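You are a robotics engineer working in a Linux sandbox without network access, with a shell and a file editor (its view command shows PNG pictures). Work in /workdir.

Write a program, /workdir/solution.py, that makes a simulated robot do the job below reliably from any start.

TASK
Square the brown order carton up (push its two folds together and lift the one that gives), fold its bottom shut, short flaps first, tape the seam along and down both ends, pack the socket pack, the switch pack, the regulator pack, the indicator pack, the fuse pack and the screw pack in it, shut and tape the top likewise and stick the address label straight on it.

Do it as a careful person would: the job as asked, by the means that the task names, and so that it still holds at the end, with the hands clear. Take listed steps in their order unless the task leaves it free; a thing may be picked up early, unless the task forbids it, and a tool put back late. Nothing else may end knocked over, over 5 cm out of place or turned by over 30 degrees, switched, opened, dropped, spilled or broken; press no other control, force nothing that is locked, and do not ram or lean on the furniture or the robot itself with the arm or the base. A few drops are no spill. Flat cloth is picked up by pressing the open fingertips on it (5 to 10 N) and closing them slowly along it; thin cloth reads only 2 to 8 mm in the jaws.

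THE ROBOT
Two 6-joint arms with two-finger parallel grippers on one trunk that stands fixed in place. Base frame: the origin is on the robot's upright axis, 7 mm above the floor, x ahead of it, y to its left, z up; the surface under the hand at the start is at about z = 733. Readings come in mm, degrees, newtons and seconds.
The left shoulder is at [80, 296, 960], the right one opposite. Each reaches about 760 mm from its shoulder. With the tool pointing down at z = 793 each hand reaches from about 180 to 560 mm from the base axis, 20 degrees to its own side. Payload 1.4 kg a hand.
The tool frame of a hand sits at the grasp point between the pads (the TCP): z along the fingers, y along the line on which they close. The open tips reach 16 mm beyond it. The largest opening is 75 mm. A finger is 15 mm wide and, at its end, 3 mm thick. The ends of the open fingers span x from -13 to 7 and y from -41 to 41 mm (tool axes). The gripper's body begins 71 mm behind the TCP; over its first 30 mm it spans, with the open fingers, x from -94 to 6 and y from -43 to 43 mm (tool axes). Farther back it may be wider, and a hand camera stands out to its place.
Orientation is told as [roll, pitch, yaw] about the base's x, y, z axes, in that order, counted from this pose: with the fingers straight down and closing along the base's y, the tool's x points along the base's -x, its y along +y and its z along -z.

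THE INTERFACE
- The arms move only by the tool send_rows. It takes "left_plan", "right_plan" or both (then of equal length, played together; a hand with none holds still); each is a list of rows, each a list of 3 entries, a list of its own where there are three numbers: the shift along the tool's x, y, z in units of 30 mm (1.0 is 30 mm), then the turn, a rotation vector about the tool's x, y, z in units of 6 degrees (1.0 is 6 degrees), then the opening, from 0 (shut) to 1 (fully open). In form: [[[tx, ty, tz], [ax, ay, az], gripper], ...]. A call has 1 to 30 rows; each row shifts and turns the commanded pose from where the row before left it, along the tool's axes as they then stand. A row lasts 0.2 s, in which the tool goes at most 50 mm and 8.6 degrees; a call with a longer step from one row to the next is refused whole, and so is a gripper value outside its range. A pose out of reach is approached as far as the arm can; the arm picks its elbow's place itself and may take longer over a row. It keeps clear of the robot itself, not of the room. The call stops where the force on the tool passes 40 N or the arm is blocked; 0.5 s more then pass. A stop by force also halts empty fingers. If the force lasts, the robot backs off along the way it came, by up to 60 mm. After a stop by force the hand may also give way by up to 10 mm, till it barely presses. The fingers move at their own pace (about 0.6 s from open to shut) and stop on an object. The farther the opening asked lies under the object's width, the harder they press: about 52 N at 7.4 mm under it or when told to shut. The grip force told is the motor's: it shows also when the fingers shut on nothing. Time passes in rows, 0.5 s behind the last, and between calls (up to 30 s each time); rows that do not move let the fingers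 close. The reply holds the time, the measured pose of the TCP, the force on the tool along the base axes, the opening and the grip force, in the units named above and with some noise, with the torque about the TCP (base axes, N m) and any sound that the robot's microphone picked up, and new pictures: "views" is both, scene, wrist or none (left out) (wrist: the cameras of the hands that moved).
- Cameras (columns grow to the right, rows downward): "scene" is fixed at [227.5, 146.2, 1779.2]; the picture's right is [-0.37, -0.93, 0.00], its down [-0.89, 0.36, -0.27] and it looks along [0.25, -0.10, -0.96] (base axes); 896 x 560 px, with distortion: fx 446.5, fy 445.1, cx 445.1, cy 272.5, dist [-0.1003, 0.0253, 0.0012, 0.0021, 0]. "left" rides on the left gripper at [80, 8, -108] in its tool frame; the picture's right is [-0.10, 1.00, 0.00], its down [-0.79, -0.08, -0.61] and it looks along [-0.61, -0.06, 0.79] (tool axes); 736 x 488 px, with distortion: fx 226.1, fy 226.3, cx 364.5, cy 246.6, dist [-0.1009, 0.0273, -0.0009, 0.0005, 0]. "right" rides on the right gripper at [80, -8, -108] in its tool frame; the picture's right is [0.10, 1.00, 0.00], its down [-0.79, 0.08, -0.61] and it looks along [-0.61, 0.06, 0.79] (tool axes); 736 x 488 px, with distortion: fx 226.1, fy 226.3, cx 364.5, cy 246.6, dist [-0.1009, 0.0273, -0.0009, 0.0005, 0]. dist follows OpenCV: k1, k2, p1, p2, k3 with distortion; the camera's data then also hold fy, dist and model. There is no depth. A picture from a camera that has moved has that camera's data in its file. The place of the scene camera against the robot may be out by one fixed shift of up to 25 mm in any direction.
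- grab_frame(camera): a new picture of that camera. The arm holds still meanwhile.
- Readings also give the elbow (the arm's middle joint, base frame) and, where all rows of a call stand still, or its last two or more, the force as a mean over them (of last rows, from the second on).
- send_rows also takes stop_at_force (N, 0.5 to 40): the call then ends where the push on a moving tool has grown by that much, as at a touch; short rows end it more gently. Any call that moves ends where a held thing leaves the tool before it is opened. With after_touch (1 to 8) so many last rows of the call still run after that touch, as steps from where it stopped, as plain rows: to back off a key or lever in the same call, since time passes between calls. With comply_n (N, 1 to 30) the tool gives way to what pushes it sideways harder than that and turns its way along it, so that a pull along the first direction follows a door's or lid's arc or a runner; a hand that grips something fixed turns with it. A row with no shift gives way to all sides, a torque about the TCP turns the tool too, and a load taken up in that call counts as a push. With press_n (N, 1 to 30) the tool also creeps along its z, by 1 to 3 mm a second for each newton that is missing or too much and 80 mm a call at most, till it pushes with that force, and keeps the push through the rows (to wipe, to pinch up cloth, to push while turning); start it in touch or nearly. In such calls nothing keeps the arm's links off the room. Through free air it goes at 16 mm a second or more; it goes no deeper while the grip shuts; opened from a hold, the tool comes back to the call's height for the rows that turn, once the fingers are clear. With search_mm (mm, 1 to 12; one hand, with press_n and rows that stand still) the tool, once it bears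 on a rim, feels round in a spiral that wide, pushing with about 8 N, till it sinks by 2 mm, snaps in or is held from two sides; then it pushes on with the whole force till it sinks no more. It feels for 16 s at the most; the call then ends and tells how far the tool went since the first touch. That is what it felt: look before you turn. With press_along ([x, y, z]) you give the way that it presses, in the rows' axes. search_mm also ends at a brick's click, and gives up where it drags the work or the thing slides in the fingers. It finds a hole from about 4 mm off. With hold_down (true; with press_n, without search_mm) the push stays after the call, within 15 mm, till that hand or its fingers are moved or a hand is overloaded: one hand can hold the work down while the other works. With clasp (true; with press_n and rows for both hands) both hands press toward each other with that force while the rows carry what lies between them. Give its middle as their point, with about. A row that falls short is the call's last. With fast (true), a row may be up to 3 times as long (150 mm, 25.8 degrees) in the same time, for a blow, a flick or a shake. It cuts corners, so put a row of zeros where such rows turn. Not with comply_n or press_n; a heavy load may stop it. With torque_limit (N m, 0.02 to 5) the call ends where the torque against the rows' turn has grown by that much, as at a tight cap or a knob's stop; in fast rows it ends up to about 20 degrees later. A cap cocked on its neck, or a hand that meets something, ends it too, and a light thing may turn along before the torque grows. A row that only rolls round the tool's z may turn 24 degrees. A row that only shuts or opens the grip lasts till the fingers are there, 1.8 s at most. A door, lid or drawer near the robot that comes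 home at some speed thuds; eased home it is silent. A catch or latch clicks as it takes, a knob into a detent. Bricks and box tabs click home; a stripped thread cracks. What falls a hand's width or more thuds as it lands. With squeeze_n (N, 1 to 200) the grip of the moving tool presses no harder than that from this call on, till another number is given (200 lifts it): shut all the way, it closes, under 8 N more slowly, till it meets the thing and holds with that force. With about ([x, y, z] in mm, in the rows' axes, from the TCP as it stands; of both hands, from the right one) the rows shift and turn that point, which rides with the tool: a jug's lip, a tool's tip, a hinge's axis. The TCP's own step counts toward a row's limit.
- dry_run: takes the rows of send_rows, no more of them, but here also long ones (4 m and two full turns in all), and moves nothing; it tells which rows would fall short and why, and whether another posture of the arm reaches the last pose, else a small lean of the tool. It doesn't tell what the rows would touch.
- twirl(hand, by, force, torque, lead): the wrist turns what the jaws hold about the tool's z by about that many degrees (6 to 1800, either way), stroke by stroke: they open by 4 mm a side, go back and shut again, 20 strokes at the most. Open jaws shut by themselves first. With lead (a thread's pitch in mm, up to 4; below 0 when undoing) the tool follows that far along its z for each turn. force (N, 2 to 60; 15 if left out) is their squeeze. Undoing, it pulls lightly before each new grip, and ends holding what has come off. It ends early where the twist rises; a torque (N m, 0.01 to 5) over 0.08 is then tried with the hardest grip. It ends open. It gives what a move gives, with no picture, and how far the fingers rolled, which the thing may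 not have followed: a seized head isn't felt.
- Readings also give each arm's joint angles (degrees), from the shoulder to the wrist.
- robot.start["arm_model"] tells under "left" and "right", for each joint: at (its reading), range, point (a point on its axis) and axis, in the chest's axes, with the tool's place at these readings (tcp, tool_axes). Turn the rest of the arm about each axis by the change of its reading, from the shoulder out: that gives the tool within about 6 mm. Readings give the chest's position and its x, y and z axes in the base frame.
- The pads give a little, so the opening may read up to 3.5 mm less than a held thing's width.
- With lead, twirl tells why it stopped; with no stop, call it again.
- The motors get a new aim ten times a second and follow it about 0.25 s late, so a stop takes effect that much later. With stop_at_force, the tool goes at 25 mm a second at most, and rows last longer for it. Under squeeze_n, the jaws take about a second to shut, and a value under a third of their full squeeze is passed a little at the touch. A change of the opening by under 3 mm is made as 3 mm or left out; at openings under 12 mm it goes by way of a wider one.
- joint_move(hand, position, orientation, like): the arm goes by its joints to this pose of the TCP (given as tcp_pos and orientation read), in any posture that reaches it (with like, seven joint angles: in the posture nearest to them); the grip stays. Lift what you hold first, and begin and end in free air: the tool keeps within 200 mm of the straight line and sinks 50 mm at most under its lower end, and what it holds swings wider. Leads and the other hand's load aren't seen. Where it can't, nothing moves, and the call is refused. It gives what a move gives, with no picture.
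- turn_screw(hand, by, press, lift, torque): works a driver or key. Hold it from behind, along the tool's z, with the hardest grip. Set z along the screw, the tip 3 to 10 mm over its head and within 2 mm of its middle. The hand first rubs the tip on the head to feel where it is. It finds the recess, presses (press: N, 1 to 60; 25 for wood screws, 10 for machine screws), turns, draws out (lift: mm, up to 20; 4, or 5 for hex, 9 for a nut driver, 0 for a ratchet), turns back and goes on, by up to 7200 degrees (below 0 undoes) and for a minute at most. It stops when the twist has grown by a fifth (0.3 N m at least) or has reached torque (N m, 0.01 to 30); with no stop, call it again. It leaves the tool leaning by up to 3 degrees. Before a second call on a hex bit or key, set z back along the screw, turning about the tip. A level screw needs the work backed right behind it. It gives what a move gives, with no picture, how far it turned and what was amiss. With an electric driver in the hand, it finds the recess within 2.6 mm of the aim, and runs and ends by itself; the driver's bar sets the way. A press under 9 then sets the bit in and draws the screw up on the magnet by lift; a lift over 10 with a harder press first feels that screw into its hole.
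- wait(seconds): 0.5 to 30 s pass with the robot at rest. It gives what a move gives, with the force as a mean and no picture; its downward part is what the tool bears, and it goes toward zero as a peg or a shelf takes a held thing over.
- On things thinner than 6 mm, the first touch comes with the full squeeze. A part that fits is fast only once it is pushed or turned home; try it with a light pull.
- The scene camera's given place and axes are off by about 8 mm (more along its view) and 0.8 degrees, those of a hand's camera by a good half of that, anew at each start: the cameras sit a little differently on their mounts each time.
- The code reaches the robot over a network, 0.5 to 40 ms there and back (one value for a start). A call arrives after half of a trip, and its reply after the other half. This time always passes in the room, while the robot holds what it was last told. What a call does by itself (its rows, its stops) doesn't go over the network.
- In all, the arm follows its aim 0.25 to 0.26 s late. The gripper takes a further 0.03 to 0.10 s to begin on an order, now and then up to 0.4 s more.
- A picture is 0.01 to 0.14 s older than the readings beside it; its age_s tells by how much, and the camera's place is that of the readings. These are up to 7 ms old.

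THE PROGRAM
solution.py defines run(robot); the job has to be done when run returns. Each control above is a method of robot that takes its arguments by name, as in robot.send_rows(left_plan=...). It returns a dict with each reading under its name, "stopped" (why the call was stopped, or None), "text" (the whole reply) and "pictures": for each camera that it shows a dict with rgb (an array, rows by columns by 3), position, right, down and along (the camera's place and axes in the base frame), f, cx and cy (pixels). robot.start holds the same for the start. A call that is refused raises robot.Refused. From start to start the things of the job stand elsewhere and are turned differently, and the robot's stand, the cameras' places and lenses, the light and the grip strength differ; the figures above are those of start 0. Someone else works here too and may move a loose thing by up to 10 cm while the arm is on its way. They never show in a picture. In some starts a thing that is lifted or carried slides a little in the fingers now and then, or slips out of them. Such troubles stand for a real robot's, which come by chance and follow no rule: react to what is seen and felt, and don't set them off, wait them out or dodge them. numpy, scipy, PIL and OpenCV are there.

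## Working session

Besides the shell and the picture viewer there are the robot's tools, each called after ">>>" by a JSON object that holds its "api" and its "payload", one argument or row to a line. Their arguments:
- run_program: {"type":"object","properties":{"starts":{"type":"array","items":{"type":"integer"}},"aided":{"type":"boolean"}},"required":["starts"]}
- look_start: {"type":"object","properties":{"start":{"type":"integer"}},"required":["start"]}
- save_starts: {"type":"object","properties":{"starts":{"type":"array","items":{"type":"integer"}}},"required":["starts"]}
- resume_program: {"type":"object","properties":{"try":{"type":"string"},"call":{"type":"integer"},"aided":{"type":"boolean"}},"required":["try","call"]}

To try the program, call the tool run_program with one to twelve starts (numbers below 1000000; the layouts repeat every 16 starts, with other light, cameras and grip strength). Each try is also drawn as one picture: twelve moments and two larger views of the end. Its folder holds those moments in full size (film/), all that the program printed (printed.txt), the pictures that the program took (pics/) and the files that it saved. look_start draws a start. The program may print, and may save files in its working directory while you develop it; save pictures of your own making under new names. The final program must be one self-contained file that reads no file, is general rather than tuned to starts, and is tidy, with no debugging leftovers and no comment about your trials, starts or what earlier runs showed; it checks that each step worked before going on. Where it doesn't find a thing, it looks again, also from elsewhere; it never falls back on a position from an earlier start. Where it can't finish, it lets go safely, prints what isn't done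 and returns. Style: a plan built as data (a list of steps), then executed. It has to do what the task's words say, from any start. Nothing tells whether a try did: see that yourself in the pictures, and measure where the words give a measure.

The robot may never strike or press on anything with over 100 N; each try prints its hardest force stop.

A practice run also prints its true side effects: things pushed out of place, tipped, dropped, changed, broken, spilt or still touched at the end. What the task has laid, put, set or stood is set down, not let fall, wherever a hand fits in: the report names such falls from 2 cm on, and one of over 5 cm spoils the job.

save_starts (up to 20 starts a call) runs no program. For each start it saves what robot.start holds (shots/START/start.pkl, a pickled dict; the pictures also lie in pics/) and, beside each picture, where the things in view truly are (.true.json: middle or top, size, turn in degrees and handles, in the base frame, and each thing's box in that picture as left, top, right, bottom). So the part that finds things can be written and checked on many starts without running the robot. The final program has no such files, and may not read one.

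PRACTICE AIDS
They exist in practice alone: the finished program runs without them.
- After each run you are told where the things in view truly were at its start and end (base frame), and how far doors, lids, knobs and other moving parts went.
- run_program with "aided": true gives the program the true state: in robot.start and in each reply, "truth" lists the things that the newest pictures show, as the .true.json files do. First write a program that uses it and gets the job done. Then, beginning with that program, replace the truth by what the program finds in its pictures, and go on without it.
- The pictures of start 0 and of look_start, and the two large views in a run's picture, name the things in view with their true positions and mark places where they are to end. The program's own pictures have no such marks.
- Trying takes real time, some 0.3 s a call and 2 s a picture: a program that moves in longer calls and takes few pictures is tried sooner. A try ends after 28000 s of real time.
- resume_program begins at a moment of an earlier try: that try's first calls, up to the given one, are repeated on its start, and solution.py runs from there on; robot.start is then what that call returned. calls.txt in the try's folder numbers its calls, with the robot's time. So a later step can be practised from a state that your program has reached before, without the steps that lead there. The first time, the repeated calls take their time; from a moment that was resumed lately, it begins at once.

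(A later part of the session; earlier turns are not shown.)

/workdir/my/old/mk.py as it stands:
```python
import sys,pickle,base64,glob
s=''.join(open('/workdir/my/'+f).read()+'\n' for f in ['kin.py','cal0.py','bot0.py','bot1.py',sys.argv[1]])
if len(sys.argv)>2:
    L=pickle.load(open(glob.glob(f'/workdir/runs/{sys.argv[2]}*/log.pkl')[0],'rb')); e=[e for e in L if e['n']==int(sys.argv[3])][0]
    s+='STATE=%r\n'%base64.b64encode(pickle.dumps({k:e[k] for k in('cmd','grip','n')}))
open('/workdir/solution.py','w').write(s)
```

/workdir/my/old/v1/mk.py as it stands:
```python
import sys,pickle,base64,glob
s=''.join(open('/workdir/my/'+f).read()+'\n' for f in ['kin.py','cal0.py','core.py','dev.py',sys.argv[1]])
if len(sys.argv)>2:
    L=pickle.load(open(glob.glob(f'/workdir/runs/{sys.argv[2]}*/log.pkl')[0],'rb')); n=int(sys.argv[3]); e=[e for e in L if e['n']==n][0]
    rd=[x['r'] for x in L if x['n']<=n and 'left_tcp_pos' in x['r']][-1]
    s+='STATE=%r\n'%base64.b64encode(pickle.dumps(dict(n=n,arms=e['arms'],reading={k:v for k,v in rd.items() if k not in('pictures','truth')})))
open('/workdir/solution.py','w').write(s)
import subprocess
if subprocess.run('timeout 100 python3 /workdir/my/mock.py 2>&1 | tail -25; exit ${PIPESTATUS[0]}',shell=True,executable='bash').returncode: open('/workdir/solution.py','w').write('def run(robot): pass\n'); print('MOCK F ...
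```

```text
truly, at the start (base frame, mm): brown order carton middle [412.0, 3.0, 742.0], turned -114.0 degrees; socket pack middle [319.0, 279.0, 762.0], turned 144.0 degrees; brown order carton inside top [369.0, 22.0, 818.0], turned -114.0 degrees; switch pack middle [273.0, 141.0, 762.0], turned 161.0 degrees; regulator pack middle [410.0, 267.0, 761.0], turned -109.0 degrees; indicator pack middle [453.0, 406.0, 754.0], turned -92.0 degrees; fuse pack middle [268.0, 378.0, 756.0], turned 94.0 degrees; screw pack middle [555.0, 176.0, 755.0], turned -34.0 degrees; address label middle [387.0, -479.0, 815.0], turned -94.0 degrees; brown order carton back bottom flap middle [268.0, -97.0, 751.0], turned to 0.0 degrees (shut 90.0, open 0.0); brown order carton right bottom flap middle [257.0, -131.0, 744.0], turned to -0.0 degrees (shut 90.0, open 0.0); brown order carton front bottom flap middle [329.0, 40.0, 742.0], turned to 0.0 degrees (shut 90.0, open 0.0); brown order carton back wall middle [351.0, -134.0, 751.0], turned to 178.0 degrees (shut 90.0, open 0.0); brown order carton left bottom flap middle [346.0, 70.0, 748.0], turned to 0.0 degrees (shut 90.0, open 0.0); brown order carton left wall middle [426.0, 35.0, 748.0], turned to 2.0 degrees (shut 90.0, open 0.0); brown order carton back top flap middle [435.0, -171.0, 751.0], turned to 0.0 degrees (shut 90.0, open 0.0)
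truly, at the end (base frame, mm): brown order carton middle [495.0, -8.0, 795.0], turned -97.0 degrees; address label middle [446.0, -2.0, 850.0], turned -7.0 degrees; label feeder middle [413.0, -481.0, 777.0], turned -94.0 degrees; red tape gun middle [501.0, -340.0, 769.0], turned -1.0 degrees; brown order carton right top flap middle [409.0, -76.0, 843.0], turned to 92.0 degrees (shut 90.0, open 0.0); brown order carton right wall middle [406.0, -114.0, 795.0], turned to 87.4 degrees (shut 90.0, open 0.0); brown order carton left top flap middle [429.0, 70.0, 843.0], turned to 91.5 degrees (shut 90.0, open 0.0); brown order carton left wall middle [431.0, 109.0, 795.0], turned to 87.4 degrees (shut 90.0, open 0.0); brown order carton back top flap middle [380.0, -1.0, 848.0], turned to 90.2 degrees (shut 90.0, open 0.0); brown order carton front top flap middle [458.0, -4.0, 848.0], turned to 90.3 degrees (shut 90.0, open 0.0); brown order carton back wall middle [342.0, 3.0, 795.0], turned to 92.6 degrees (shut 90.0, open 0.0)
truly, parts that move: brown order carton back bottom flap turns from 90 (shut) to 0 (open) degrees: 0 at the start, 0 to 90.4 on the way, 90 at the end; brown order carton right bottom flap turns from 90 (shut) to 0 (open) degrees: -0 at the start, -0 to 151.8 on the way, 89.7 at the end; brown order carton front bottom flap turns from 90 (shut) to 0 (open) degrees: 0 at the start, 0 to 90.4 on the way, 90 at the end; brown order carton back wall turns from 90 (shut) to 0 (open) degrees: 178 at the start, 45 to 178 on the way, 92.6 at the end; brown order carton left bottom flap turns from 90 (shut) to 0 (open) degrees: 0 at the start, 0 to 152.9 on the way, 89.7 at the end; brown order carton left wall turns from 90 (shut) to 0 (open) degrees: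 2 at the start, 2 to 135 on the way, 87.4 at the end; brown order carton back top flap turns from 90 (shut) to 0 (open) degrees: 0 at the start, 0 to 90.4 on the way, 90.2 at the end; brown order carton front top flap turns from 90 (shut) to 0 (open) degrees: 0 at the start, 0 to 90.4 on the way, 90.3 at the end

start 75: the program ran to its end; ended at 1509 s after 615 calls; force stops 1, the hardest at 40 N; side effects: none; picture: runs/087_start75/film.png
truly, at the start (base frame, mm): brown order carton middle [533.0, 242.0, 749.0], turned -89.0 degrees; socket pack middle [505.0, 566.0, 769.0], turned -94.0 degrees; brown order carton inside top [486.0, 242.0, 826.0], turned -89.0 degrees; switch pack middle [381.0, 609.0, 769.0], turned 8.0 degrees; regulator pack middle [670.0, 584.0, 768.0], turned 17.0 degrees; indicator pack middle [366.0, 398.0, 761.0], turned -156.0 degrees; fuse pack middle [399.0, 498.0, 763.0], turned 171.0 degrees; screw pack middle [717.0, 488.0, 762.0], turned -83.0 degrees; address label middle [726.0, -303.0, 823.0], turned -110.0 degrees; brown order carton back bottom flap middle [443.0, 91.0, 758.0], turned to 0.0 degrees (shut 90.0, open 0.0); brown order carton right bottom flap middle [447.0, 56.0, 752.0], turned to -0.0 degrees (shut 90.0, open 0.0); brown order carton left bottom flap middle [445.0, 277.0, 756.0], turned to 0.0 degrees (shut 90.0, open 0.0); brown order carton front bottom flap middle [442.0, 241.0, 749.0], turned to 0.0 degrees (shut 90.0, open 0.0); brown order carton back wall middle [534.0, 92.0, 758.0], turned to 178.0 degrees (shut 90.0, open 0.0); brown order carton left wall middle [533.0, 277.0, 756.0], turned to 2.0 degrees (shut 90.0, open 0.0); brown order carton left top flap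 middle [620.0, 278.0, 756.0], turned to 0.0 degrees (shut 90.0, open 0.0)
truly, at the end (base frame, mm): brown order carton middle [540.0, 86.0, 802.0], turned -89.0 degrees; address label middle [491.0, 84.0, 857.0], turned 1.0 degrees; brown order carton left top flap middle [464.0, 155.0, 850.0], turned to 92.3 degrees (shut 90.0, open 0.0); brown order carton left wall middle [461.0, 193.0, 802.0], turned to 87.4 degrees (shut 90.0, open 0.0); brown order carton back top flap middle [425.0, 78.0, 855.0], turned to 90.2 degrees (shut 90.0, open 0.0); brown order carton front top flap middle [502.0, 85.0, 855.0], turned to 90.3 degrees (shut 90.0, open 0.0); brown order carton back wall middle [386.0, 77.0, 802.0], turned to 92.6 degrees (shut 90.0, open 0.0); brown order carton right top flap middle [463.0, 8.0, 850.0], turned to 92.2 degrees (shut 90.0, open 0.0); brown order carton right wall middle [465.0, -30.0, 802.0], turned to 87.4 degrees (shut 90.0, open 0.0); red tape gun middle [614.0, -114.0, 776.0], turned 19.0 degrees; label feeder middle [750.0, -312.0, 785.0], turned -110.0 degrees
truly, parts that move: brown order carton back bottom flap turns from 90 (shut) to 0 (open) degrees: 0 at the start, 0 to 90.4 on the way, 90 at the end; brown order carton right bottom flap turns from 90 (shut) to 0 (open) degrees: -0 at the start, -0 to 155.4 on the way, 89.7 at the end; brown order carton left bottom flap turns from 90 (shut) to 0 (open) degrees: 0 at the start, 0 to 150.7 on the way, 89.7 at the end; brown order carton front bottom flap turns from 90 (shut) to 0 (open) degrees: 0 at the start, 0 to 90.4 on the way, 90 at the end; brown order carton back wall turns from 90 (shut) to 0 (open) degrees: 178 at the start, 45 to 178 on the way, 92.6 at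 the end; brown order carton left wall turns from 90 (shut) to 0 (open) degrees: 2 at the start, 2 to 135 on the way, 87.4 at the end; brown order carton left top flap turns from 90 (shut) to 0 (open) degrees: 0 at the start, -1.5 to 152.2 on the way, 92.3 at the end; brown order carton front top flap turns from 90 (shut) to 0 (open) degrees: 0 at the start, -0.2 to 90.4 on the way, 90.3 at the end

start 76: the program ran to its end; ended at 1376 s after 564 calls; force stops 0; side effects: none; picture: runs/087_start76/film.png
truly, at the start (base frame, mm): brown order carton middle [356.0, 48.0, 746.0], turned -82.0 degrees; socket pack middle [352.0, 236.0, 766.0], turned 82.0 degrees; brown order carton inside top [310.0, 41.0, 823.0], turned -82.0 degrees; switch pack middle [345.0, 477.0, 766.0], turned -52.0 degrees; regulator pack middle [481.0, 269.0, 765.0], turned -144.0 degrees; indicator pack middle [505.0, 407.0, 758.0], turned 131.0 degrees; fuse pack middle [632.0, 131.0, 760.0], turned -121.0 degrees; screw pack middle [595.0, 282.0, 759.0], turned 53.0 degrees; address label middle [628.0, -435.0, 819.0], turned -87.0 degrees; brown order carton front bottom flap middle [266.0, 35.0, 746.0], turned to 0.0 degrees (shut 90.0, open 0.0); brown order carton back bottom flap middle [286.0, -113.0, 755.0], turned to 0.0 degrees (shut 90.0, open 0.0); brown order carton left bottom flap middle [265.0, 71.0, 753.0], turned to 0.0 degrees (shut 90.0, open 0.0); brown order carton back wall middle [377.0, -101.0, 755.0], turned to 178.0 degrees (shut 90.0, open 0.0); brown order carton left wall middle [352.0, 83.0, 753.0], turned to 2.0 degrees (shut 90.0, open 0.0); brown order carton front top flap middle [447.0, 60.0, 746.0], turned to 0.0 degrees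 (shut 90.0, open 0.0); brown order carton left top flap middle [438.0, 95.0, 753.0], turned to 0.0 degrees (shut 90.0, open 0.0)
truly, at the end (base frame, mm): brown order carton middle [510.0, 10.0, 799.0], turned -87.0 degrees; address label middle [463.0, 4.0, 854.0], turned 3.0 degrees; red tape gun middle [492.0, -252.0, 773.0], turned -4.0 degrees; brown order carton left top flap middle [430.0, 76.0, 848.0], turned to 91.1 degrees (shut 90.0, open 0.0); brown order carton left wall middle [426.0, 114.0, 799.0], turned to 87.5 degrees (shut 90.0, open 0.0); brown order carton right top flap middle [436.0, -71.0, 848.0], turned to 91.3 degrees (shut 90.0, open 0.0); brown order carton right wall middle [440.0, -109.0, 799.0], turned to 87.5 degrees (shut 90.0, open 0.0); label feeder middle [653.0, -433.0, 782.0], turned -87.0 degrees; brown order carton back top flap middle [395.0, -3.0, 852.0], turned to 90.2 degrees (shut 90.0, open 0.0); brown order carton front top flap middle [472.0, 8.0, 852.0], turned to 90.3 degrees (shut 90.0, open 0.0); brown order carton back wall middle [357.0, -5.0, 799.0], turned to 92.5 degrees (shut 90.0, open 0.0)
truly, parts that move: brown order carton front bottom flap turns from 90 (shut) to 0 (open) degrees: 0 at the start, 0 to 90.4 on the way, 90 at the end; brown order carton back bottom flap turns from 90 (shut) to 0 (open) degrees: 0 at the start, 0 to 90.4 on the way, 90 at the end; brown order carton left bottom flap turns from 90 (shut) to 0 (open) degrees: 0 at the start, 0 to 153.4 on the way, 89.7 at the end; brown order carton back wall turns from 90 (shut) to 0 (open) degrees: 178 at the start, 45 to 178 on the way, 92.5 at the end; brown order carton left wall turns from 90 (shut) to 0 (open) degrees: 2 at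 the start, 2 to 135 on the way, 87.5 at the end; brown order carton front top flap turns from 90 (shut) to 0 (open) degrees: 0 at the start, 0 to 90.4 on the way, 90.3 at the end; brown order carton left top flap turns from 90 (shut) to 0 (open) degrees: 0 at the start, -0.6 to 150.5 on the way, 91.1 at the end; brown order carton back top flap turns from 90 (shut) to 0 (open) degrees: 0 at the start, 0 to 90.4 on the way, 90.2 at the end

start 77: the program ran to its end; ended at 1375 s after 571 calls; force stops 0; side effects: none; picture: runs/087_start77/film.png
truly, at the start (base frame, mm): brown order carton middle [488.0, 120.0, 746.0], turned -68.0 degrees; socket pack middle [436.0, 344.0, 766.0], turned -138.0 degrees; brown order carton inside top [445.0, 102.0, 823.0], turned -68.0 degrees; switch pack middle [364.0, 438.0, 766.0], turned -46.0 degrees; regulator pack middle [443.0, 534.0, 765.0], turned 169.0 degrees; indicator pack middle [466.0, 441.0, 758.0], turned -59.0 degrees; fuse pack middle [709.0, 97.0, 760.0], turned 106.0 degrees; screw pack middle [559.0, 454.0, 759.0], turned 176.0 degrees; address label middle [536.0, -347.0, 819.0], turned -81.0 degrees; label feeder middle [561.0, -343.0, 782.0], turned -81.0 degrees; red tape gun middle [555.0, -188.0, 773.0], turned 2.0 degrees; brown order carton right bottom flap middle [476.0, -85.0, 748.0], turned to -0.0 degrees (shut 90.0, open 0.0); brown order carton back bottom flap middle [459.0, -53.0, 755.0], turned to 0.0 degrees (shut 90.0, open 0.0)
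truly, at the end (base frame, mm): brown order carton middle [505.0, 13.0, 799.0], turned -93.0 degrees; address label middle [456.0, 15.0, 854.0], turned -2.0 degrees; label feeder middle [561.0, -343.0, 782.0], turned -81.0 degrees; brown order carton left top flap middle [433.0, 90.0, 848.0], turned to 89.9 degrees (shut 90.0, open 0.0); brown order carton left wall middle [434.0, 128.0, 799.0], turned to 89.2 degrees (shut 90.0, open 0.0); brown order carton right top flap middle [424.0, -57.0, 847.0], turned to 92.0 degrees (shut 90.0, open 0.0); brown order carton right wall middle [422.0, -95.0, 799.0], turned to 89.2 degrees (shut 90.0, open 0.0); red tape gun middle [556.0, -182.0, 773.0], turned 3.0 degrees; brown order carton back top flap middle [390.0, 17.0, 852.0], turned to 90.2 degrees (shut 90.0, open 0.0); brown order carton front top flap middle [467.0, 15.0, 852.0], turned to 90.2 degrees (shut 90.0, open 0.0); brown order carton back wall middle [352.0, 19.0, 799.0], turned to 90.8 degrees (shut 90.0, open 0.0)
truly, parts that move: brown order carton right bottom flap turns from 90 (shut) to 0 (open) degrees: -0 at the start, -0 to 151.5 on the way, 89.7 at the end; brown order carton back bottom flap turns from 90 (shut) to 0 (open) degrees: 0 at the start, 0 to 90.4 on the way, 90 at the end; brown order carton left wall turns from 90 (shut) to 0 (open) degrees: 2 at the start, 2 to 135 on the way, 89.2 at the end; brown order carton left top flap turns from 90 (shut) to 0 (open) degrees: 0 at the start, -1.5 to 133.6 on the way, 89.9 at the end; brown order carton left bottom flap turns from 90 (shut) to 0 (open) degrees: 0 at the start, 0 to 151 on the way, 89.7 at the end; brown order carton front top flap turns from 90 (shut) to 0 (open) degrees: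 0 at the start, 0 to 90.4 on the way, 90.2 at the end; brown order carton front bottom flap turns from 90 (shut) to 0 (open) degrees: 0 at the start, 0 to 90.4 on the way, 90 at the end; brown order carton back wall turns from 90 (shut) to 0 (open) degrees: 178 at the start, 45 to 178 on the way, 90.8 at the end

start 78: the program ran to its end; ended at 1521 s after 641 calls; force stops 0; side effects: none; picture: runs/087_start78/film.png
truly, at the start (base frame, mm): brown order carton middle [449.0, 106.0, 746.0], turned -86.0 degrees; socket pack middle [414.0, 280.0, 766.0], turned -98.0 degrees; brown order carton inside top [402.0, 102.0, 822.0], turned -86.0 degrees; switch pack middle [490.0, 369.0, 766.0], turned -117.0 degrees; regulator pack middle [628.0, 290.0, 765.0], turned -155.0 degrees; indicator pack middle [432.0, 571.0, 758.0], turned -173.0 degrees; fuse pack middle [601.0, 383.0, 760.0], turned -119.0 degrees; screw pack middle [749.0, 438.0, 759.0], turned 49.0 degrees; address label middle [509.0, -388.0, 819.0], turned -107.0 degrees; brown order carton back bottom flap middle [369.0, -50.0, 755.0], turned to 0.0 degrees (shut 90.0, open 0.0); brown order carton front bottom flap middle [358.0, 99.0, 746.0], turned to 0.0 degrees (shut 90.0, open 0.0); brown order carton left bottom flap middle [359.0, 134.0, 752.0], turned to 0.0 degrees (shut 90.0, open 0.0); brown order carton back wall middle [460.0, -44.0, 755.0], turned to 178.0 degrees (shut 90.0, open 0.0); brown order carton left wall middle [447.0, 141.0, 752.0], turned to 2.0 degrees (shut 90.0, open 0.0); brown order carton back top flap middle [551.0, -37.0, 755.0], turned to 0.0 degrees (shut 90.0, open 0.0); brown order carton left top flap middle [534.0, 147.0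, 752.0], turned to 0.0 degrees (shut 90.0, open 0.0)
truly, at the end (base frame, mm): brown order carton middle [510.0, 3.0, 799.0], turned -90.0 degrees; indicator pack middle [397.0, -59.0, 765.0], turned 2.0 degrees; address label middle [457.0, -1.0, 854.0], turned 1.0 degrees; label feeder middle [534.0, -395.0, 781.0], turned -107.0 degrees; brown order carton left top flap middle [435.0, 73.0, 848.0], turned to 90.1 degrees (shut 90.0, open 0.0); brown order carton left wall middle [434.0, 111.0, 799.0], turned to 87.4 degrees (shut 90.0, open 0.0); brown order carton right top flap middle [432.0, -74.0, 847.0], turned to 91.4 degrees (shut 90.0, open 0.0); brown order carton right wall middle [434.0, -112.0, 799.0], turned to 87.4 degrees (shut 90.0, open 0.0); red tape gun middle [566.0, -214.0, 773.0], turned 0.0 degrees; brown order carton back top flap middle [395.0, -4.0, 852.0], turned to 90.2 degrees (shut 90.0, open 0.0); brown order carton front top flap middle [472.0, 3.0, 852.0], turned to 90.3 degrees (shut 90.0, open 0.0); brown order carton back wall middle [357.0, -4.0, 799.0], turned to 92.6 degrees (shut 90.0, open 0.0)
truly, parts that move: brown order carton back bottom flap turns from 90 (shut) to 0 (open) degrees: 0 at the start, 0 to 90.4 on the way, 90 at the end; brown order carton front bottom flap turns from 90 (shut) to 0 (open) degrees: 0 at the start, 0 to 90.3 on the way, 90 at the end; brown order carton left bottom flap turns from 90 (shut) to 0 (open) degrees: 0 at the start, 0 to 148.1 on the way, 89.7 at the end; brown order carton back wall turns from 90 (shut) to 0 (open) degrees: 178 at the start, 45 to 178 on the way, 92.6 at the end; brown order carton left wall turns from 90 (shut) to 0 (open) degrees: 2 at the start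, 2 to 135 on the way, 87.4 at the end; brown order carton back top flap turns from 90 (shut) to 0 (open) degrees: 0 at the start, 0 to 90.4 on the way, 90.2 at the end; brown order carton left top flap turns from 90 (shut) to 0 (open) degrees: 0 at the start, -1.5 to 148.6 on the way, 90.1 at the end; brown order carton front top flap turns from 90 (shut) to 0 (open) degrees: 0 at the start, 0 to 90.3 on the way, 90.3 at the end

start 80: the program ran to its end; ended at 1531 s after 642 calls; force stops 0; side effects: none; picture: runs/087_start80/film.png
truly, at the start (base frame, mm): brown order carton middle [371.0, 14.0, 735.0], turned -99.0 degrees; socket pack middle [683.0, 281.0, 755.0], turned 1.0 degrees; brown order carton inside top [325.0, 21.0, 811.0], turned -99.0 degrees; switch pack middle [332.0, 279.0, 755.0], turned -162.0 degrees; regulator pack middle [335.0, 189.0, 754.0], turned -93.0 degrees; indicator pack middle [407.0, 377.0, 747.0], turned -108.0 degrees; fuse pack middle [540.0, 165.0, 749.0], turned 12.0 degrees; screw pack middle [500.0, 303.0, 748.0], turned -99.0 degrees; address label middle [388.0, -503.0, 808.0], turned -93.0 degrees; brown order carton front bottom flap middle [281.0, 28.0, 735.0], turned to 0.0 degrees (shut 90.0, open 0.0); brown order carton back bottom flap middle [258.0, -120.0, 744.0], turned to 0.0 degrees (shut 90.0, open 0.0); brown order carton left bottom flap middle [290.0, 62.0, 741.0], turned to 0.0 degrees (shut 90.0, open 0.0); brown order carton back wall middle [348.0, -134.0, 744.0], turned to 178.0 degrees (shut 90.0, open 0.0); brown order carton left wall middle [376.0, 48.0, 741.0], turned to 2.0 degrees (shut 90.0, open 0.0); brown order carton front top flap middle [461.0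, -1.0, 735.0], turned to 0.0 degrees (shut 90.0, open 0.0); brown order carton back top flap middle [438.0, -149.0, 744.0], turned to 0.0 degrees (shut 90.0, open 0.0)
truly, at the end (base frame, mm): brown order carton middle [486.0, -3.0, 788.0], turned -94.0 degrees; address label middle [437.0, -6.0, 843.0], turned -3.0 degrees; red tape gun middle [440.0, -310.0, 762.0], turned -17.0 degrees; label feeder middle [414.0, -505.0, 770.0], turned -93.0 degrees; brown order carton left top flap middle [416.0, 72.0, 837.0], turned to 90.6 degrees (shut 90.0, open 0.0); brown order carton left wall middle [417.0, 111.0, 788.0], turned to 87.4 degrees (shut 90.0, open 0.0); brown order carton right top flap middle [403.0, -74.0, 837.0], turned to 90.8 degrees (shut 90.0, open 0.0); brown order carton right wall middle [401.0, -113.0, 788.0], turned to 87.4 degrees (shut 90.0, open 0.0); brown order carton back top flap middle [370.0, -2.0, 841.0], turned to 90.2 degrees (shut 90.0, open 0.0); brown order carton front top flap middle [448.0, 0.0, 841.0], turned to 90.3 degrees (shut 90.0, open 0.0); brown order carton back wall middle [332.0, 1.0, 788.0], turned to 92.6 degrees (shut 90.0, open 0.0)
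truly, parts that move: brown order carton front bottom flap turns from 90 (shut) to 0 (open) degrees: 0 at the start, 0 to 90.4 on the way, 90 at the end; brown order carton back bottom flap turns from 90 (shut) to 0 (open) degrees: 0 at the start, 0 to 90.4 on the way, 90 at the end; brown order carton left bottom flap turns from 90 (shut) to 0 (open) degrees: 0 at the start, 0 to 151.4 on the way, 89.7 at the end; brown order carton back wall turns from 90 (shut) to 0 (open) degrees: 178 at the start, 45 to 178 on the way, 92.6 at the end; brown order carton left wall turns from 90 (shut) to 0 (open) degrees: 2 at the start, 2 to 135 on the way, 87.4 at the end; brown order carton front top flap turns from 90 (shut) to 0 (open) degrees: 0 at the start, 0 to 90.4 on the way, 90.3 at the end; brown order carton back top flap turns from 90 (shut) to 0 (open) degrees: 0 at the start, 0 to 90.3 on the way, 90.2 at the end; brown order carton left top flap turns from 90 (shut) to 0 (open) degrees: 0 at the start, -1.5 to 149.6 on the way, 90.6 at the end

start 82: the program ran to its end; ended at 1406 s after 577 calls; force stops 0; side effects: none; picture: runs/087_start82/film.png
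truly, at the start (base frame, mm): brown order carton middle [424.0, 123.0, 752.0], turned -97.0 degrees; socket pack middle [487.0, 476.0, 772.0], turned 13.0 degrees; brown order carton inside top [378.0, 129.0, 828.0], turned -97.0 degrees; switch pack middle [324.0, 330.0, 772.0], turned -52.0 degrees; regulator pack middle [586.0, 477.0, 771.0], turned 158.0 degrees; indicator pack middle [660.0, 334.0, 764.0], turned 102.0 degrees; fuse pack middle [452.0, 341.0, 766.0], turned -84.0 degrees; screw pack middle [613.0, 162.0, 765.0], turned -1.0 degrees; address label middle [439.0, -387.0, 825.0], turned -97.0 degrees; brown order carton back bottom flap middle [316.0, -15.0, 761.0], turned to 0.0 degrees (shut 90.0, open 0.0); brown order carton back wall middle [407.0, -26.0, 761.0], turned to 178.0 degrees (shut 90.0, open 0.0); brown order carton front bottom flap middle [334.0, 134.0, 752.0], turned to 0.0 degrees (shut 90.0, open 0.0); brown order carton left bottom flap middle [342.0, 168.0, 758.0], turned to 0.0 degrees (shut 90.0, open 0.0); brown order carton left wall middle [429.0, 158.0, 758.0], turned to 2.0 degrees (shut 90.0, open 0.0); brown order carton back top flap middle [497.0, -37.0, 761.0], turned to 0.0 degrees (shut 90.0, open 0.0); red tape gun middle [386.0, -230.0, 779.0], turned -7.0 degrees
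truly, at the end (base frame, mm): brown order carton middle [507.0, -1.0, 805.0], turned -93.0 degrees; address label middle [454.0, 8.0, 860.0], turned -3.0 degrees; label feeder middle [464.0, -390.0, 787.0], turned -97.0 degrees; red tape gun middle [384.0, -226.0, 779.0], turned -6.0 degrees; brown order carton left top flap middle [435.0, 74.0, 853.0], turned to 90.7 degrees (shut 90.0, open 0.0); brown order carton right top flap middle [424.0, -73.0, 853.0], turned to 92.2 degrees (shut 90.0, open 0.0); brown order carton left wall middle [436.0, 112.0, 805.0], turned to 87.4 degrees (shut 90.0, open 0.0); brown order carton right wall middle [424.0, -111.0, 805.0], turned to 87.4 degrees (shut 90.0, open 0.0); brown order carton back top flap middle [391.0, -1.0, 858.0], turned to 90.2 degrees (shut 90.0, open 0.0); brown order carton front top flap middle [469.0, 1.0, 858.0], turned to 90.1 degrees (shut 90.0, open 0.0); brown order carton back wall middle [353.0, 1.0, 805.0], turned to 92.6 degrees (shut 90.0, open 0.0)
truly, parts that move: brown order carton back bottom flap turns from 90 (shut) to 0 (open) degrees: 0 at the start, 0 to 90.4 on the way, 90 at the end; brown order carton back wall turns from 90 (shut) to 0 (open) degrees: 178 at the start, 45 to 178 on the way, 92.6 at the end; brown order carton front bottom flap turns from 90 (shut) to 0 (open) degrees: 0 at the start, 0 to 90.4 on the way, 90 at the end; brown order carton left bottom flap turns from 90 (shut) to 0 (open) degrees: 0 at the start, 0 to 151.6 on the way, 89.7 at the end; brown order carton left wall turns from 90 (shut) to 0 (open) degrees: 2 at the start, 2 to 135 on the way, 87.4 at the end; brown order carton back top flap turns from 90 (shut) to 0 (open) degrees: 0 at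 the start, -0.3 to 90.4 on the way, 90.2 at the end; brown order carton left top flap turns from 90 (shut) to 0 (open) degrees: 0 at the start, -0.7 to 149.9 on the way, 90.7 at the end; brown order carton front top flap turns from 90 (shut) to 0 (open) degrees: 0 at the start, 0 to 90.4 on the way, 90.1 at the end

start 86: the program ran to its end; ended at 1391 s after 583 calls; force stops 0; side effects: none; picture: runs/087_start86/film.png
truly, at the start (base frame, mm): brown order carton middle [427.0, 55.0, 744.0], turned -86.0 degrees; socket pack middle [499.0, 358.0, 765.0], turned -110.0 degrees; brown order carton inside top [380.0, 51.0, 821.0], turned -86.0 degrees; switch pack middle [389.0, 436.0, 765.0], turned -139.0 degrees; regulator pack middle [399.0, 272.0, 764.0], turned 33.0 degrees; indicator pack middle [494.0, 244.0, 757.0], turned -35.0 degrees; fuse pack middle [601.0, 266.0, 759.0], turned 12.0 degrees; screw pack middle [277.0, 410.0, 758.0], turned -1.0 degrees; address label middle [443.0, -443.0, 818.0], turned -88.0 degrees; brown order carton back bottom flap middle [346.0, -101.0, 753.0], turned to 0.0 degrees (shut 90.0, open 0.0); brown order carton front bottom flap middle [336.0, 48.0, 744.0], turned to 0.0 degrees (shut 90.0, open 0.0); brown order carton right bottom flap middle [353.0, -136.0, 747.0], turned to -0.0 degrees (shut 90.0, open 0.0); brown order carton left bottom flap middle [338.0, 84.0, 751.0], turned to 0.0 degrees (shut 90.0, open 0.0); brown order carton back wall middle [437.0, -95.0, 753.0], turned to 178.0 degrees (shut 90.0, open 0.0); brown order carton left wall middle [425.0, 90.0, 751.0], turned to 2.0 degrees (shut 90.0, open 0.0); brown order carton left top flap middle [512.0, 96.0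, 751.0], turned to 0.0 degrees (shut 90.0, open 0.0)
truly, at the end (base frame, mm): brown order carton middle [486.0, 0.0, 797.0], turned -93.0 degrees; address label middle [438.0, 4.0, 852.0], turned -3.0 degrees; label feeder middle [469.0, -442.0, 780.0], turned -88.0 degrees; red tape gun middle [415.0, -268.0, 772.0], turned 4.0 degrees; brown order carton left top flap middle [414.0, 76.0, 847.0], turned to 90.0 degrees (shut 90.0, open 0.0); brown order carton left wall middle [416.0, 114.0, 798.0], turned to 88.8 degrees (shut 90.0, open 0.0); brown order carton right top flap middle [404.0, -71.0, 846.0], turned to 91.0 degrees (shut 90.0, open 0.0); brown order carton right wall middle [403.0, -109.0, 798.0], turned to 88.8 degrees (shut 90.0, open 0.0); brown order carton back top flap middle [371.0, 3.0, 851.0], turned to 90.2 degrees (shut 90.0, open 0.0); brown order carton front top flap middle [448.0, 2.0, 850.0], turned to 90.3 degrees (shut 90.0, open 0.0); brown order carton back wall middle [333.0, 6.0, 798.0], turned to 91.2 degrees (shut 90.0, open 0.0)
truly, parts that move: brown order carton back bottom flap turns from 90 (shut) to 0 (open) degrees: 0 at the start, 0 to 90.3 on the way, 90 at the end; brown order carton front bottom flap turns from 90 (shut) to 0 (open) degrees: 0 at the start, 0 to 90.4 on the way, 90 at the end; brown order carton right bottom flap turns from 90 (shut) to 0 (open) degrees: -0 at the start, -0 to 149.1 on the way, 89.7 at the end; brown order carton left bottom flap turns from 90 (shut) to 0 (open) degrees: 0 at the start, 0 to 150.8 on the way, 89.7 at the end; brown order carton back wall turns from 90 (shut) to 0 (open) degrees: 178 at the start, 45 to 178 on the way, 91.2 at the end; brown order carton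 left wall turns from 90 (shut) to 0 (open) degrees: 2 at the start, 2 to 135 on the way, 88.8 at the end; brown order carton left top flap turns from 90 (shut) to 0 (open) degrees: 0 at the start, -1.5 to 133.6 on the way, 90 at the end; brown order carton right top flap turns from 90 (shut) to 0 (open) degrees: -0 at the start, -0 to 150.1 on the way, 91 at the end

start 89: the program ran to its end; ended at 1394 s after 574 calls; force stops 0; side effects: none; picture: runs/087_start89/film.png
truly, at the start (base frame, mm): brown order carton middle [393.0, 2.0, 735.0], turned -93.0 degrees; socket pack middle [305.0, 208.0, 755.0], turned -88.0 degrees; brown order carton inside top [346.0, 5.0, 811.0], turned -93.0 degrees; switch pack middle [317.0, 401.0, 755.0], turned 124.0 degrees; regulator pack middle [598.0, 79.0, 754.0], turned 57.0 degrees; indicator pack middle [490.0, 281.0, 747.0], turned 145.0 degrees; fuse pack middle [420.0, 174.0, 749.0], turned -61.0 degrees; screw pack middle [608.0, 161.0, 748.0], turned -24.0 degrees; address label middle [438.0, -506.0, 808.0], turned -93.0 degrees; brown order carton back bottom flap middle [293.0, -142.0, 744.0], turned to 0.0 degrees (shut 90.0, open 0.0); brown order carton front bottom flap middle [302.0, 7.0, 735.0], turned to 0.0 degrees (shut 90.0, open 0.0); brown order carton left bottom flap middle [308.0, 42.0, 741.0], turned to 0.0 degrees (shut 90.0, open 0.0); brown order carton back wall middle [384.0, -148.0, 744.0], turned to 178.0 degrees (shut 90.0, open 0.0); brown order carton left wall middle [395.0, 37.0, 741.0], turned to 2.0 degrees (shut 90.0, open 0.0); brown order carton back top flap middle [475.0, -153.0, 744.0], turned to 0.0 degrees (shut 90.0, open 0.0); brown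 order carton front top flap middle [484.0, -3.0, 735.0], turned to 0.0 degrees (shut 90.0, open 0.0)
truly, at the end (base frame, mm): brown order carton middle [484.0, 10.0, 788.0], turned -92.0 degrees; address label middle [432.0, 13.0, 843.0], turned -1.0 degrees; red tape gun middle [376.0, -352.0, 762.0], turned -3.0 degrees; label feeder middle [464.0, -508.0, 770.0], turned -93.0 degrees; brown order carton left top flap middle [411.0, 83.0, 837.0], turned to 90.9 degrees (shut 90.0, open 0.0); brown order carton left wall middle [410.0, 121.0, 788.0], turned to 87.4 degrees (shut 90.0, open 0.0); brown order carton right top flap middle [404.0, -65.0, 835.0], turned to 93.3 degrees (shut 90.0, open 0.0); brown order carton right wall middle [404.0, -103.0, 788.0], turned to 87.4 degrees (shut 90.0, open 0.0); brown order carton front top flap middle [446.0, 11.0, 841.0], turned to 90.3 degrees (shut 90.0, open 0.0); brown order carton back top flap middle [369.0, 7.0, 841.0], turned to 90.2 degrees (shut 90.0, open 0.0); brown order carton back wall middle [330.0, 8.0, 788.0], turned to 92.6 degrees (shut 90.0, open 0.0)
truly, parts that move: brown order carton back bottom flap turns from 90 (shut) to 0 (open) degrees: 0 at the start, 0 to 90.4 on the way, 90 at the end; brown order carton front bottom flap turns from 90 (shut) to 0 (open) degrees: 0 at the start, 0 to 90.4 on the way, 90 at the end; brown order carton left bottom flap turns from 90 (shut) to 0 (open) degrees: 0 at the start, 0 to 150.5 on the way, 89.7 at the end; brown order carton back wall turns from 90 (shut) to 0 (open) degrees: 178 at the start, 45 to 178 on the way, 92.6 at the end; brown order carton left wall turns from 90 (shut) to 0 (open) degrees: 2 at the start, 2 to 135 on the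 way, 87.4 at the end; brown order carton back top flap turns from 90 (shut) to 0 (open) degrees: 0 at the start, 0 to 90.4 on the way, 90.2 at the end; brown order carton front top flap turns from 90 (shut) to 0 (open) degrees: 0 at the start, 0 to 90.4 on the way, 90.3 at the end; brown order carton left top flap turns from 90 (shut) to 0 (open) degrees: 0 at the start, -0.9 to 150.2 on the way, 90.9 at the end
```

```bash
cd /workdir && cp -r src my/old/src087 && ls runs | tail -15 && cat my/mk.py && cat my/sum.sh my/dn.sh
```

```text
086_start71
086_start72
086_start75
087_start61
087_start63
087_start65
087_start67
087_start75
087_start76
087_start77
087_start78
087_start80
087_start82
087_start86
087_start89
"""mk.py [last=N] [tries=N] [from=run_start:step,...] [extra=file] [mock=layouts] | final"""
import sys,pickle,base64,glob,subprocess
A=dict(a.split('=') if '=' in a else (a,1) for a in sys.argv[1:])
s=''.join(open(f).read() for f in sorted(glob.glob('/workdir/src/*.py')))
if 'final' in A:
    s=''.join(l for l in s.splitlines(True) if not l.rstrip().endswith('#DEV')); compile(s,'s','exec'); open('/workdir/solution.py','w').write(s); sys.exit()
s+=open('/workdir/my/dev.py').read()+'LAST=%s\n'%A.get('last',99)
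if 'tries' in A: s+='TRIES=%s\n'%A['tries']
if 'first' in A: s+='FIRST=%s\n'%A['first']
if 'extra' in A: s+=open('/workdir/my/'+A['extra']).read()
for k in A['from'].split(',') if 'from' in A else []:
    r,i=k.split(':'); st=[x for x in pickle.load(open(f'/workdir/runs/{r}/log.pkl','rb'))['states'] if x['next']==int(i)][0]
    s+='STATES.append(%r)\n'%base64.b64encode(pickle.dumps(st)); print('resume',r,'call',st['n'])
compile(s,'s','exec'); open('/workdir/solution.py','w').write(s)
if 'mock' in A: subprocess.run('OMP_NUM_THREADS=1 timeout 500 python3 /workdir/my/mock.py '+A['mock'].replace(',',' '),shell=True)
#!/bin/bash
# short summary of the last batch
P=${P:-$(ls /workdir/runs | tail -1 | cut -d_ -f1)}
for D in /workdir/runs/${P}_start${S:-*}; do echo "--- $(basename $D)"; awk '$2=="=="&&$3!="end"{s=$3;next} /   |  (slot|stage|park|gauge|draw|!route)/&&!/tape [0-9]|label at/{next} {print s": "$0}' $D/out.txt | cut -c1-${W:-130} | head -${N:-14}; grep -A30 Traceback $D/printed.txt | tail -4; done
#!/bin/bash
for d in /workdir/runs/$1; do echo -n "${d##*start}: "; awk '$2=="=="{s=$3} s>=15&&s<=20&&(/   down/||/inside/)' $d/trace.txt | sed -E 's/^[0-9]+ +//; s/held err.*//; s/down//; s/inside//' | tr '\n' ' ' | tr -s ' '; echo; done
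```

```bash
cd /workdir && wc -l src/*.py && cat src/h_plan.py
```

```text
   206 src/a_kin.py
   265 src/b_arm.py
   309 src/c_see.py
   288 src/d_world.py
   171 src/e_job.py
   385 src/f_things.py
   372 src/g_carton.py
   190 src/h_plan.py
  2186 total


# ---------------------------------------------------------------- the label

LABEL_SPOT = vec(28, 0, UPRIGHT_RIM + 2 * BOARD)


def label_place(job):
    """The first place to the left at which the carton leaves the tape gun's own place free."""
    gun, carton = job.world.gun, job.world.carton
    gap = gaps([gun.corners(job.gun_home)])
    places = [vec(job.station[0], y, 0, *carton.x[3:]) for y in range(0, 161, 20)]
    return max(places, key=lambda x: min(45, gap(carton.corners(x)).min()))[:3]


def label_pose(views, origin, axes):
    """Where the label's middle lies in a plane and how it is turned there, if it is there."""
    spots = patch(60, 85)
    chart = np.mean([(lookup(view.rgb, view.project(origin + spots @ axes.T)) / view.grey).min(-1) for view in views], 0)
    dark, light = np.percentile(chart, (40, 92))
    white = cv2.morphologyEx(np.uint8(chart > .45 * dark + .55 * light), cv2.MORPH_CLOSE, np.ones((9, 9)))
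    patches = cv2.findContours(white, cv2.RETR_EXTERNAL, cv2.CHAIN_APPROX_SIMPLE)[0]
    for middle, size, turn in map(cv2.minAreaRect, patches):
        if min(size) > 30: print('   label at', vec(*middle) + spots[0, 0, :2], '%.1f' % wrap(turn, 90), vec(*size), '%.1f %.1f' % (dark, light))  #DEV
        if light > 1.3 * dark and 60 < min(size) < 92 and 85 < max(size) < 140:
            return spots[0, 0] + vec(*middle, wrap(turn, 90))
    return None


def peel_label(job):
    feeder = job.world.feeder

    def peel(pitch):
        return [Way(vec(along - 57, 0, 75.5 + up), aim(0, pitch, 90), TIP, grip).on(*feeder.pose())
                for along, up, grip in ((-45, 45, 75), (-25, 0, 10 + pitch), (15, 2, 10 + pitch), (15, 6, 0), (13, 15, 0),
                                        (9, 25, 0), (0, 35, 0), (-15, 50, 0), (-25, 70, 0), (-25, 150, 0))]

    options = [(20,), (28,), (36,), (44,)]
    job.approach(feeder, right=job.easiest("right", peel, options)[0])
    ways = job.easiest("right", peel, options)
    job.move(8, right=ways[:3])
    if not attempt(job, "pinch the label", lambda job: job.jaws("right", 0)) or job.right.width > 4:
        job.move(3, right=ways[2].but(-7 * ways[2].R[:, 2], grip=job.right.width + 4))
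        job.jaws("right", 0)
    job.move(5, right=ways[3:])
    job.right.load, job.right.cargo = (.02, TIP), vec((0, 0, 45, 40), (0, 0, 85, 40))


def dab(job, along, push):
    """Ways that bring a left fingertip down on the label, so far from its middle."""
    way = Way(LABEL_SPOT + (0, along, 1), aim(-50, 50), PAD, 0).on(*job.world.carton.pose())
    return [way.but(15 * EZ), way, way.but(force=-push * EZ), way, way.but(15 * EZ)]


def lay_label(job):
    """Peels the label off, sees how it hangs in the jaws, lays it straight on the carton and pins it there."""
    carton, seat = job.world.carton, NOTHING

    def held(back, up, grip=0):
        axes = rot(EZ, -seat[2])
        point = LABEL_SPOT - axes @ vec(seat[0], 38 + back, -up)
        return Way(point, axes @ aim(90, 30, 90), TIP, grip).on(*carton.pose())

    if not job.right.load[0]:
        peel_label(job)
    job.approach(carton, left=Way(LABEL_SPOT + (0, 170, 210), aim(-33, 45, 45), CAMERA, 0).on(*carton.pose()),
                 right=held(0, 130))
    job.move(8, right=held(0, 85))
    slope = carton.pose()[1] @ rot(EX, -33)
    seat = label_pose(job.views("left"), job.right.point(TIP) + 40 * slope[:, 1], slope)
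    if seat is None:
        job.right.unload()
        raise Trouble("the label is not in the jaws")
    job.move(8, right=[held(0, 85), held(0, 8)])
    job.right.cargo = job.right.cargo[:0]
    job.travel(left=dab(job, 32, 0)[0].but(25 * EZ))
    job.move(6, left=dab(job, 32, 5) + dab(job, 7, 8)[:3])
    job.jaws("right", 11)
    job.right.unload()
    job.move(4, right=held(60, 8, 11))
    job.move(right=held(90, 50, 11))
    job.move(8, left=dab(job, 7, 0)[3:])


def rub_label(job):
    carton = job.world.carton
    ways = [way for along in (-12, -30, -47, 12, 30, 47) for way in dab(job, along, 5)]
    job.travel(left=ways[0])
    job.move(8, left=ways + [ways[-1].but(35 * EZ)])
    views = job.behold(carton)
    job.find(carton, views)
    origin, axes = carton.pose()
    pose = label_pose(views, origin + axes @ LABEL_SPOT, axes)
    if pose is None or abs(pose[2]) > 6:
        raise Trouble("the label does not lie straight on the carton")


# ---------------------------------------------------------------- the plan

def station(job):
    return job.station


def closing(end):
    return [(f"set the carton for the {end} flaps", bring_carton, station),
            (f"fold the short {end} flaps", fold_flaps, True),
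            (f"turn the carton for the {end} seam", bring_carton, tape_place),
            (f"fold the long {end} flaps", fold_flaps, False),
            (f"tape the {end} seam", tape_seam)]


def make_plan():
    return [("survey the table", survey),
            ("move the tape gun aside", park_gun),
            ("move the packs aside", gather_packs, True),
            ("slide the flat carton to the middle", slide_flat),
            ("bring the packs within reach", gather_packs, False),
            ("square the carton up", square_up),
            ("stand the carton bottom up", roll_over, LYING),
            *closing("bottom"),
            ("set the carton straight", bring_carton, station),
            ("tip the carton on its side", roll_over, UPTURNED),
            ("stand the carton on its bottom", roll_over, TIPPED),
            *((f"pack the {name}", stow, name) for name in PACKS),
            *closing("top"),
            ("set the carton for the label", bring_carton, label_place),
            ("put the tape gun back", return_gun),
            ("lay the address label on", lay_label),
            ("press the label down", rub_label),
            ("take the hands away", Job.go_home, *HANDS)]


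def retreat(job, arm):
    """A pose a little above the hand's present one and, where it can be, back along its fingers."""
    if arm.goal.p[2] > job.world.level + 320:
        return arm.goal
    back = NOTHING if arm.load[0] else 35 * arm.goal.R[:, 2]
    ways = [arm.goal.but(shift) for shift in (25 * EZ - back, 35 * EZ, 35 * EZ + 20 * EX, NOTHING)]
    return max(ways, key=lambda way: min(2, arm.slack(way)))


def let_go(job):
    """After some trouble: eases off, backs away, sets down what is held and looks at everything anew."""
    world = job.world
    held = {thing.holder.hand: thing for thing in world.things if thing.holder}
    for hand, thing in list(held.items()):
        if job.arm[hand].width < thing.grasp.grip - 8:
            part_with(held.pop(hand))
    for arm in job.arm.values():
        arm.rest()
    job.move(**{hand: arm.goal.but(grip=arm.width + 15 if hand not in held and arm.width > arm.grip + 5 else None)
                for hand, arm in job.arm.items()})
    job.move(15, **{hand: retreat(job, arm) for hand, arm in job.arm.items()})
    job.anchor()
    for thing in held.values():
        put(job, thing, thing.source)
    views = job.behold(world.carton) + job.overview()
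    for thing in world.things:
        world.find(thing, views)


def attempt(job, title, *actions):
    try:
        for action in actions:
            action(job)
    except Trouble as trouble:
        print(f"{title}: {trouble}")
        return False
    return True


def carry_out(job, step):
    title, action, *arguments = step

    def act(job):
        action(job, *arguments)

    return attempt(job, title, act) or any(attempt(job, title, let_go, act) for _ in range(TRIES - 1))


TRIES = 6


def run(robot):
    job, plan = Job(robot), make_plan()
    for i, step in enumerate(plan):
        if not carry_out(job, step):
            attempt(job, "let go", let_go)
            print("Not done:", "; ".join(title for title, *_ in plan[i:]))
            return
```

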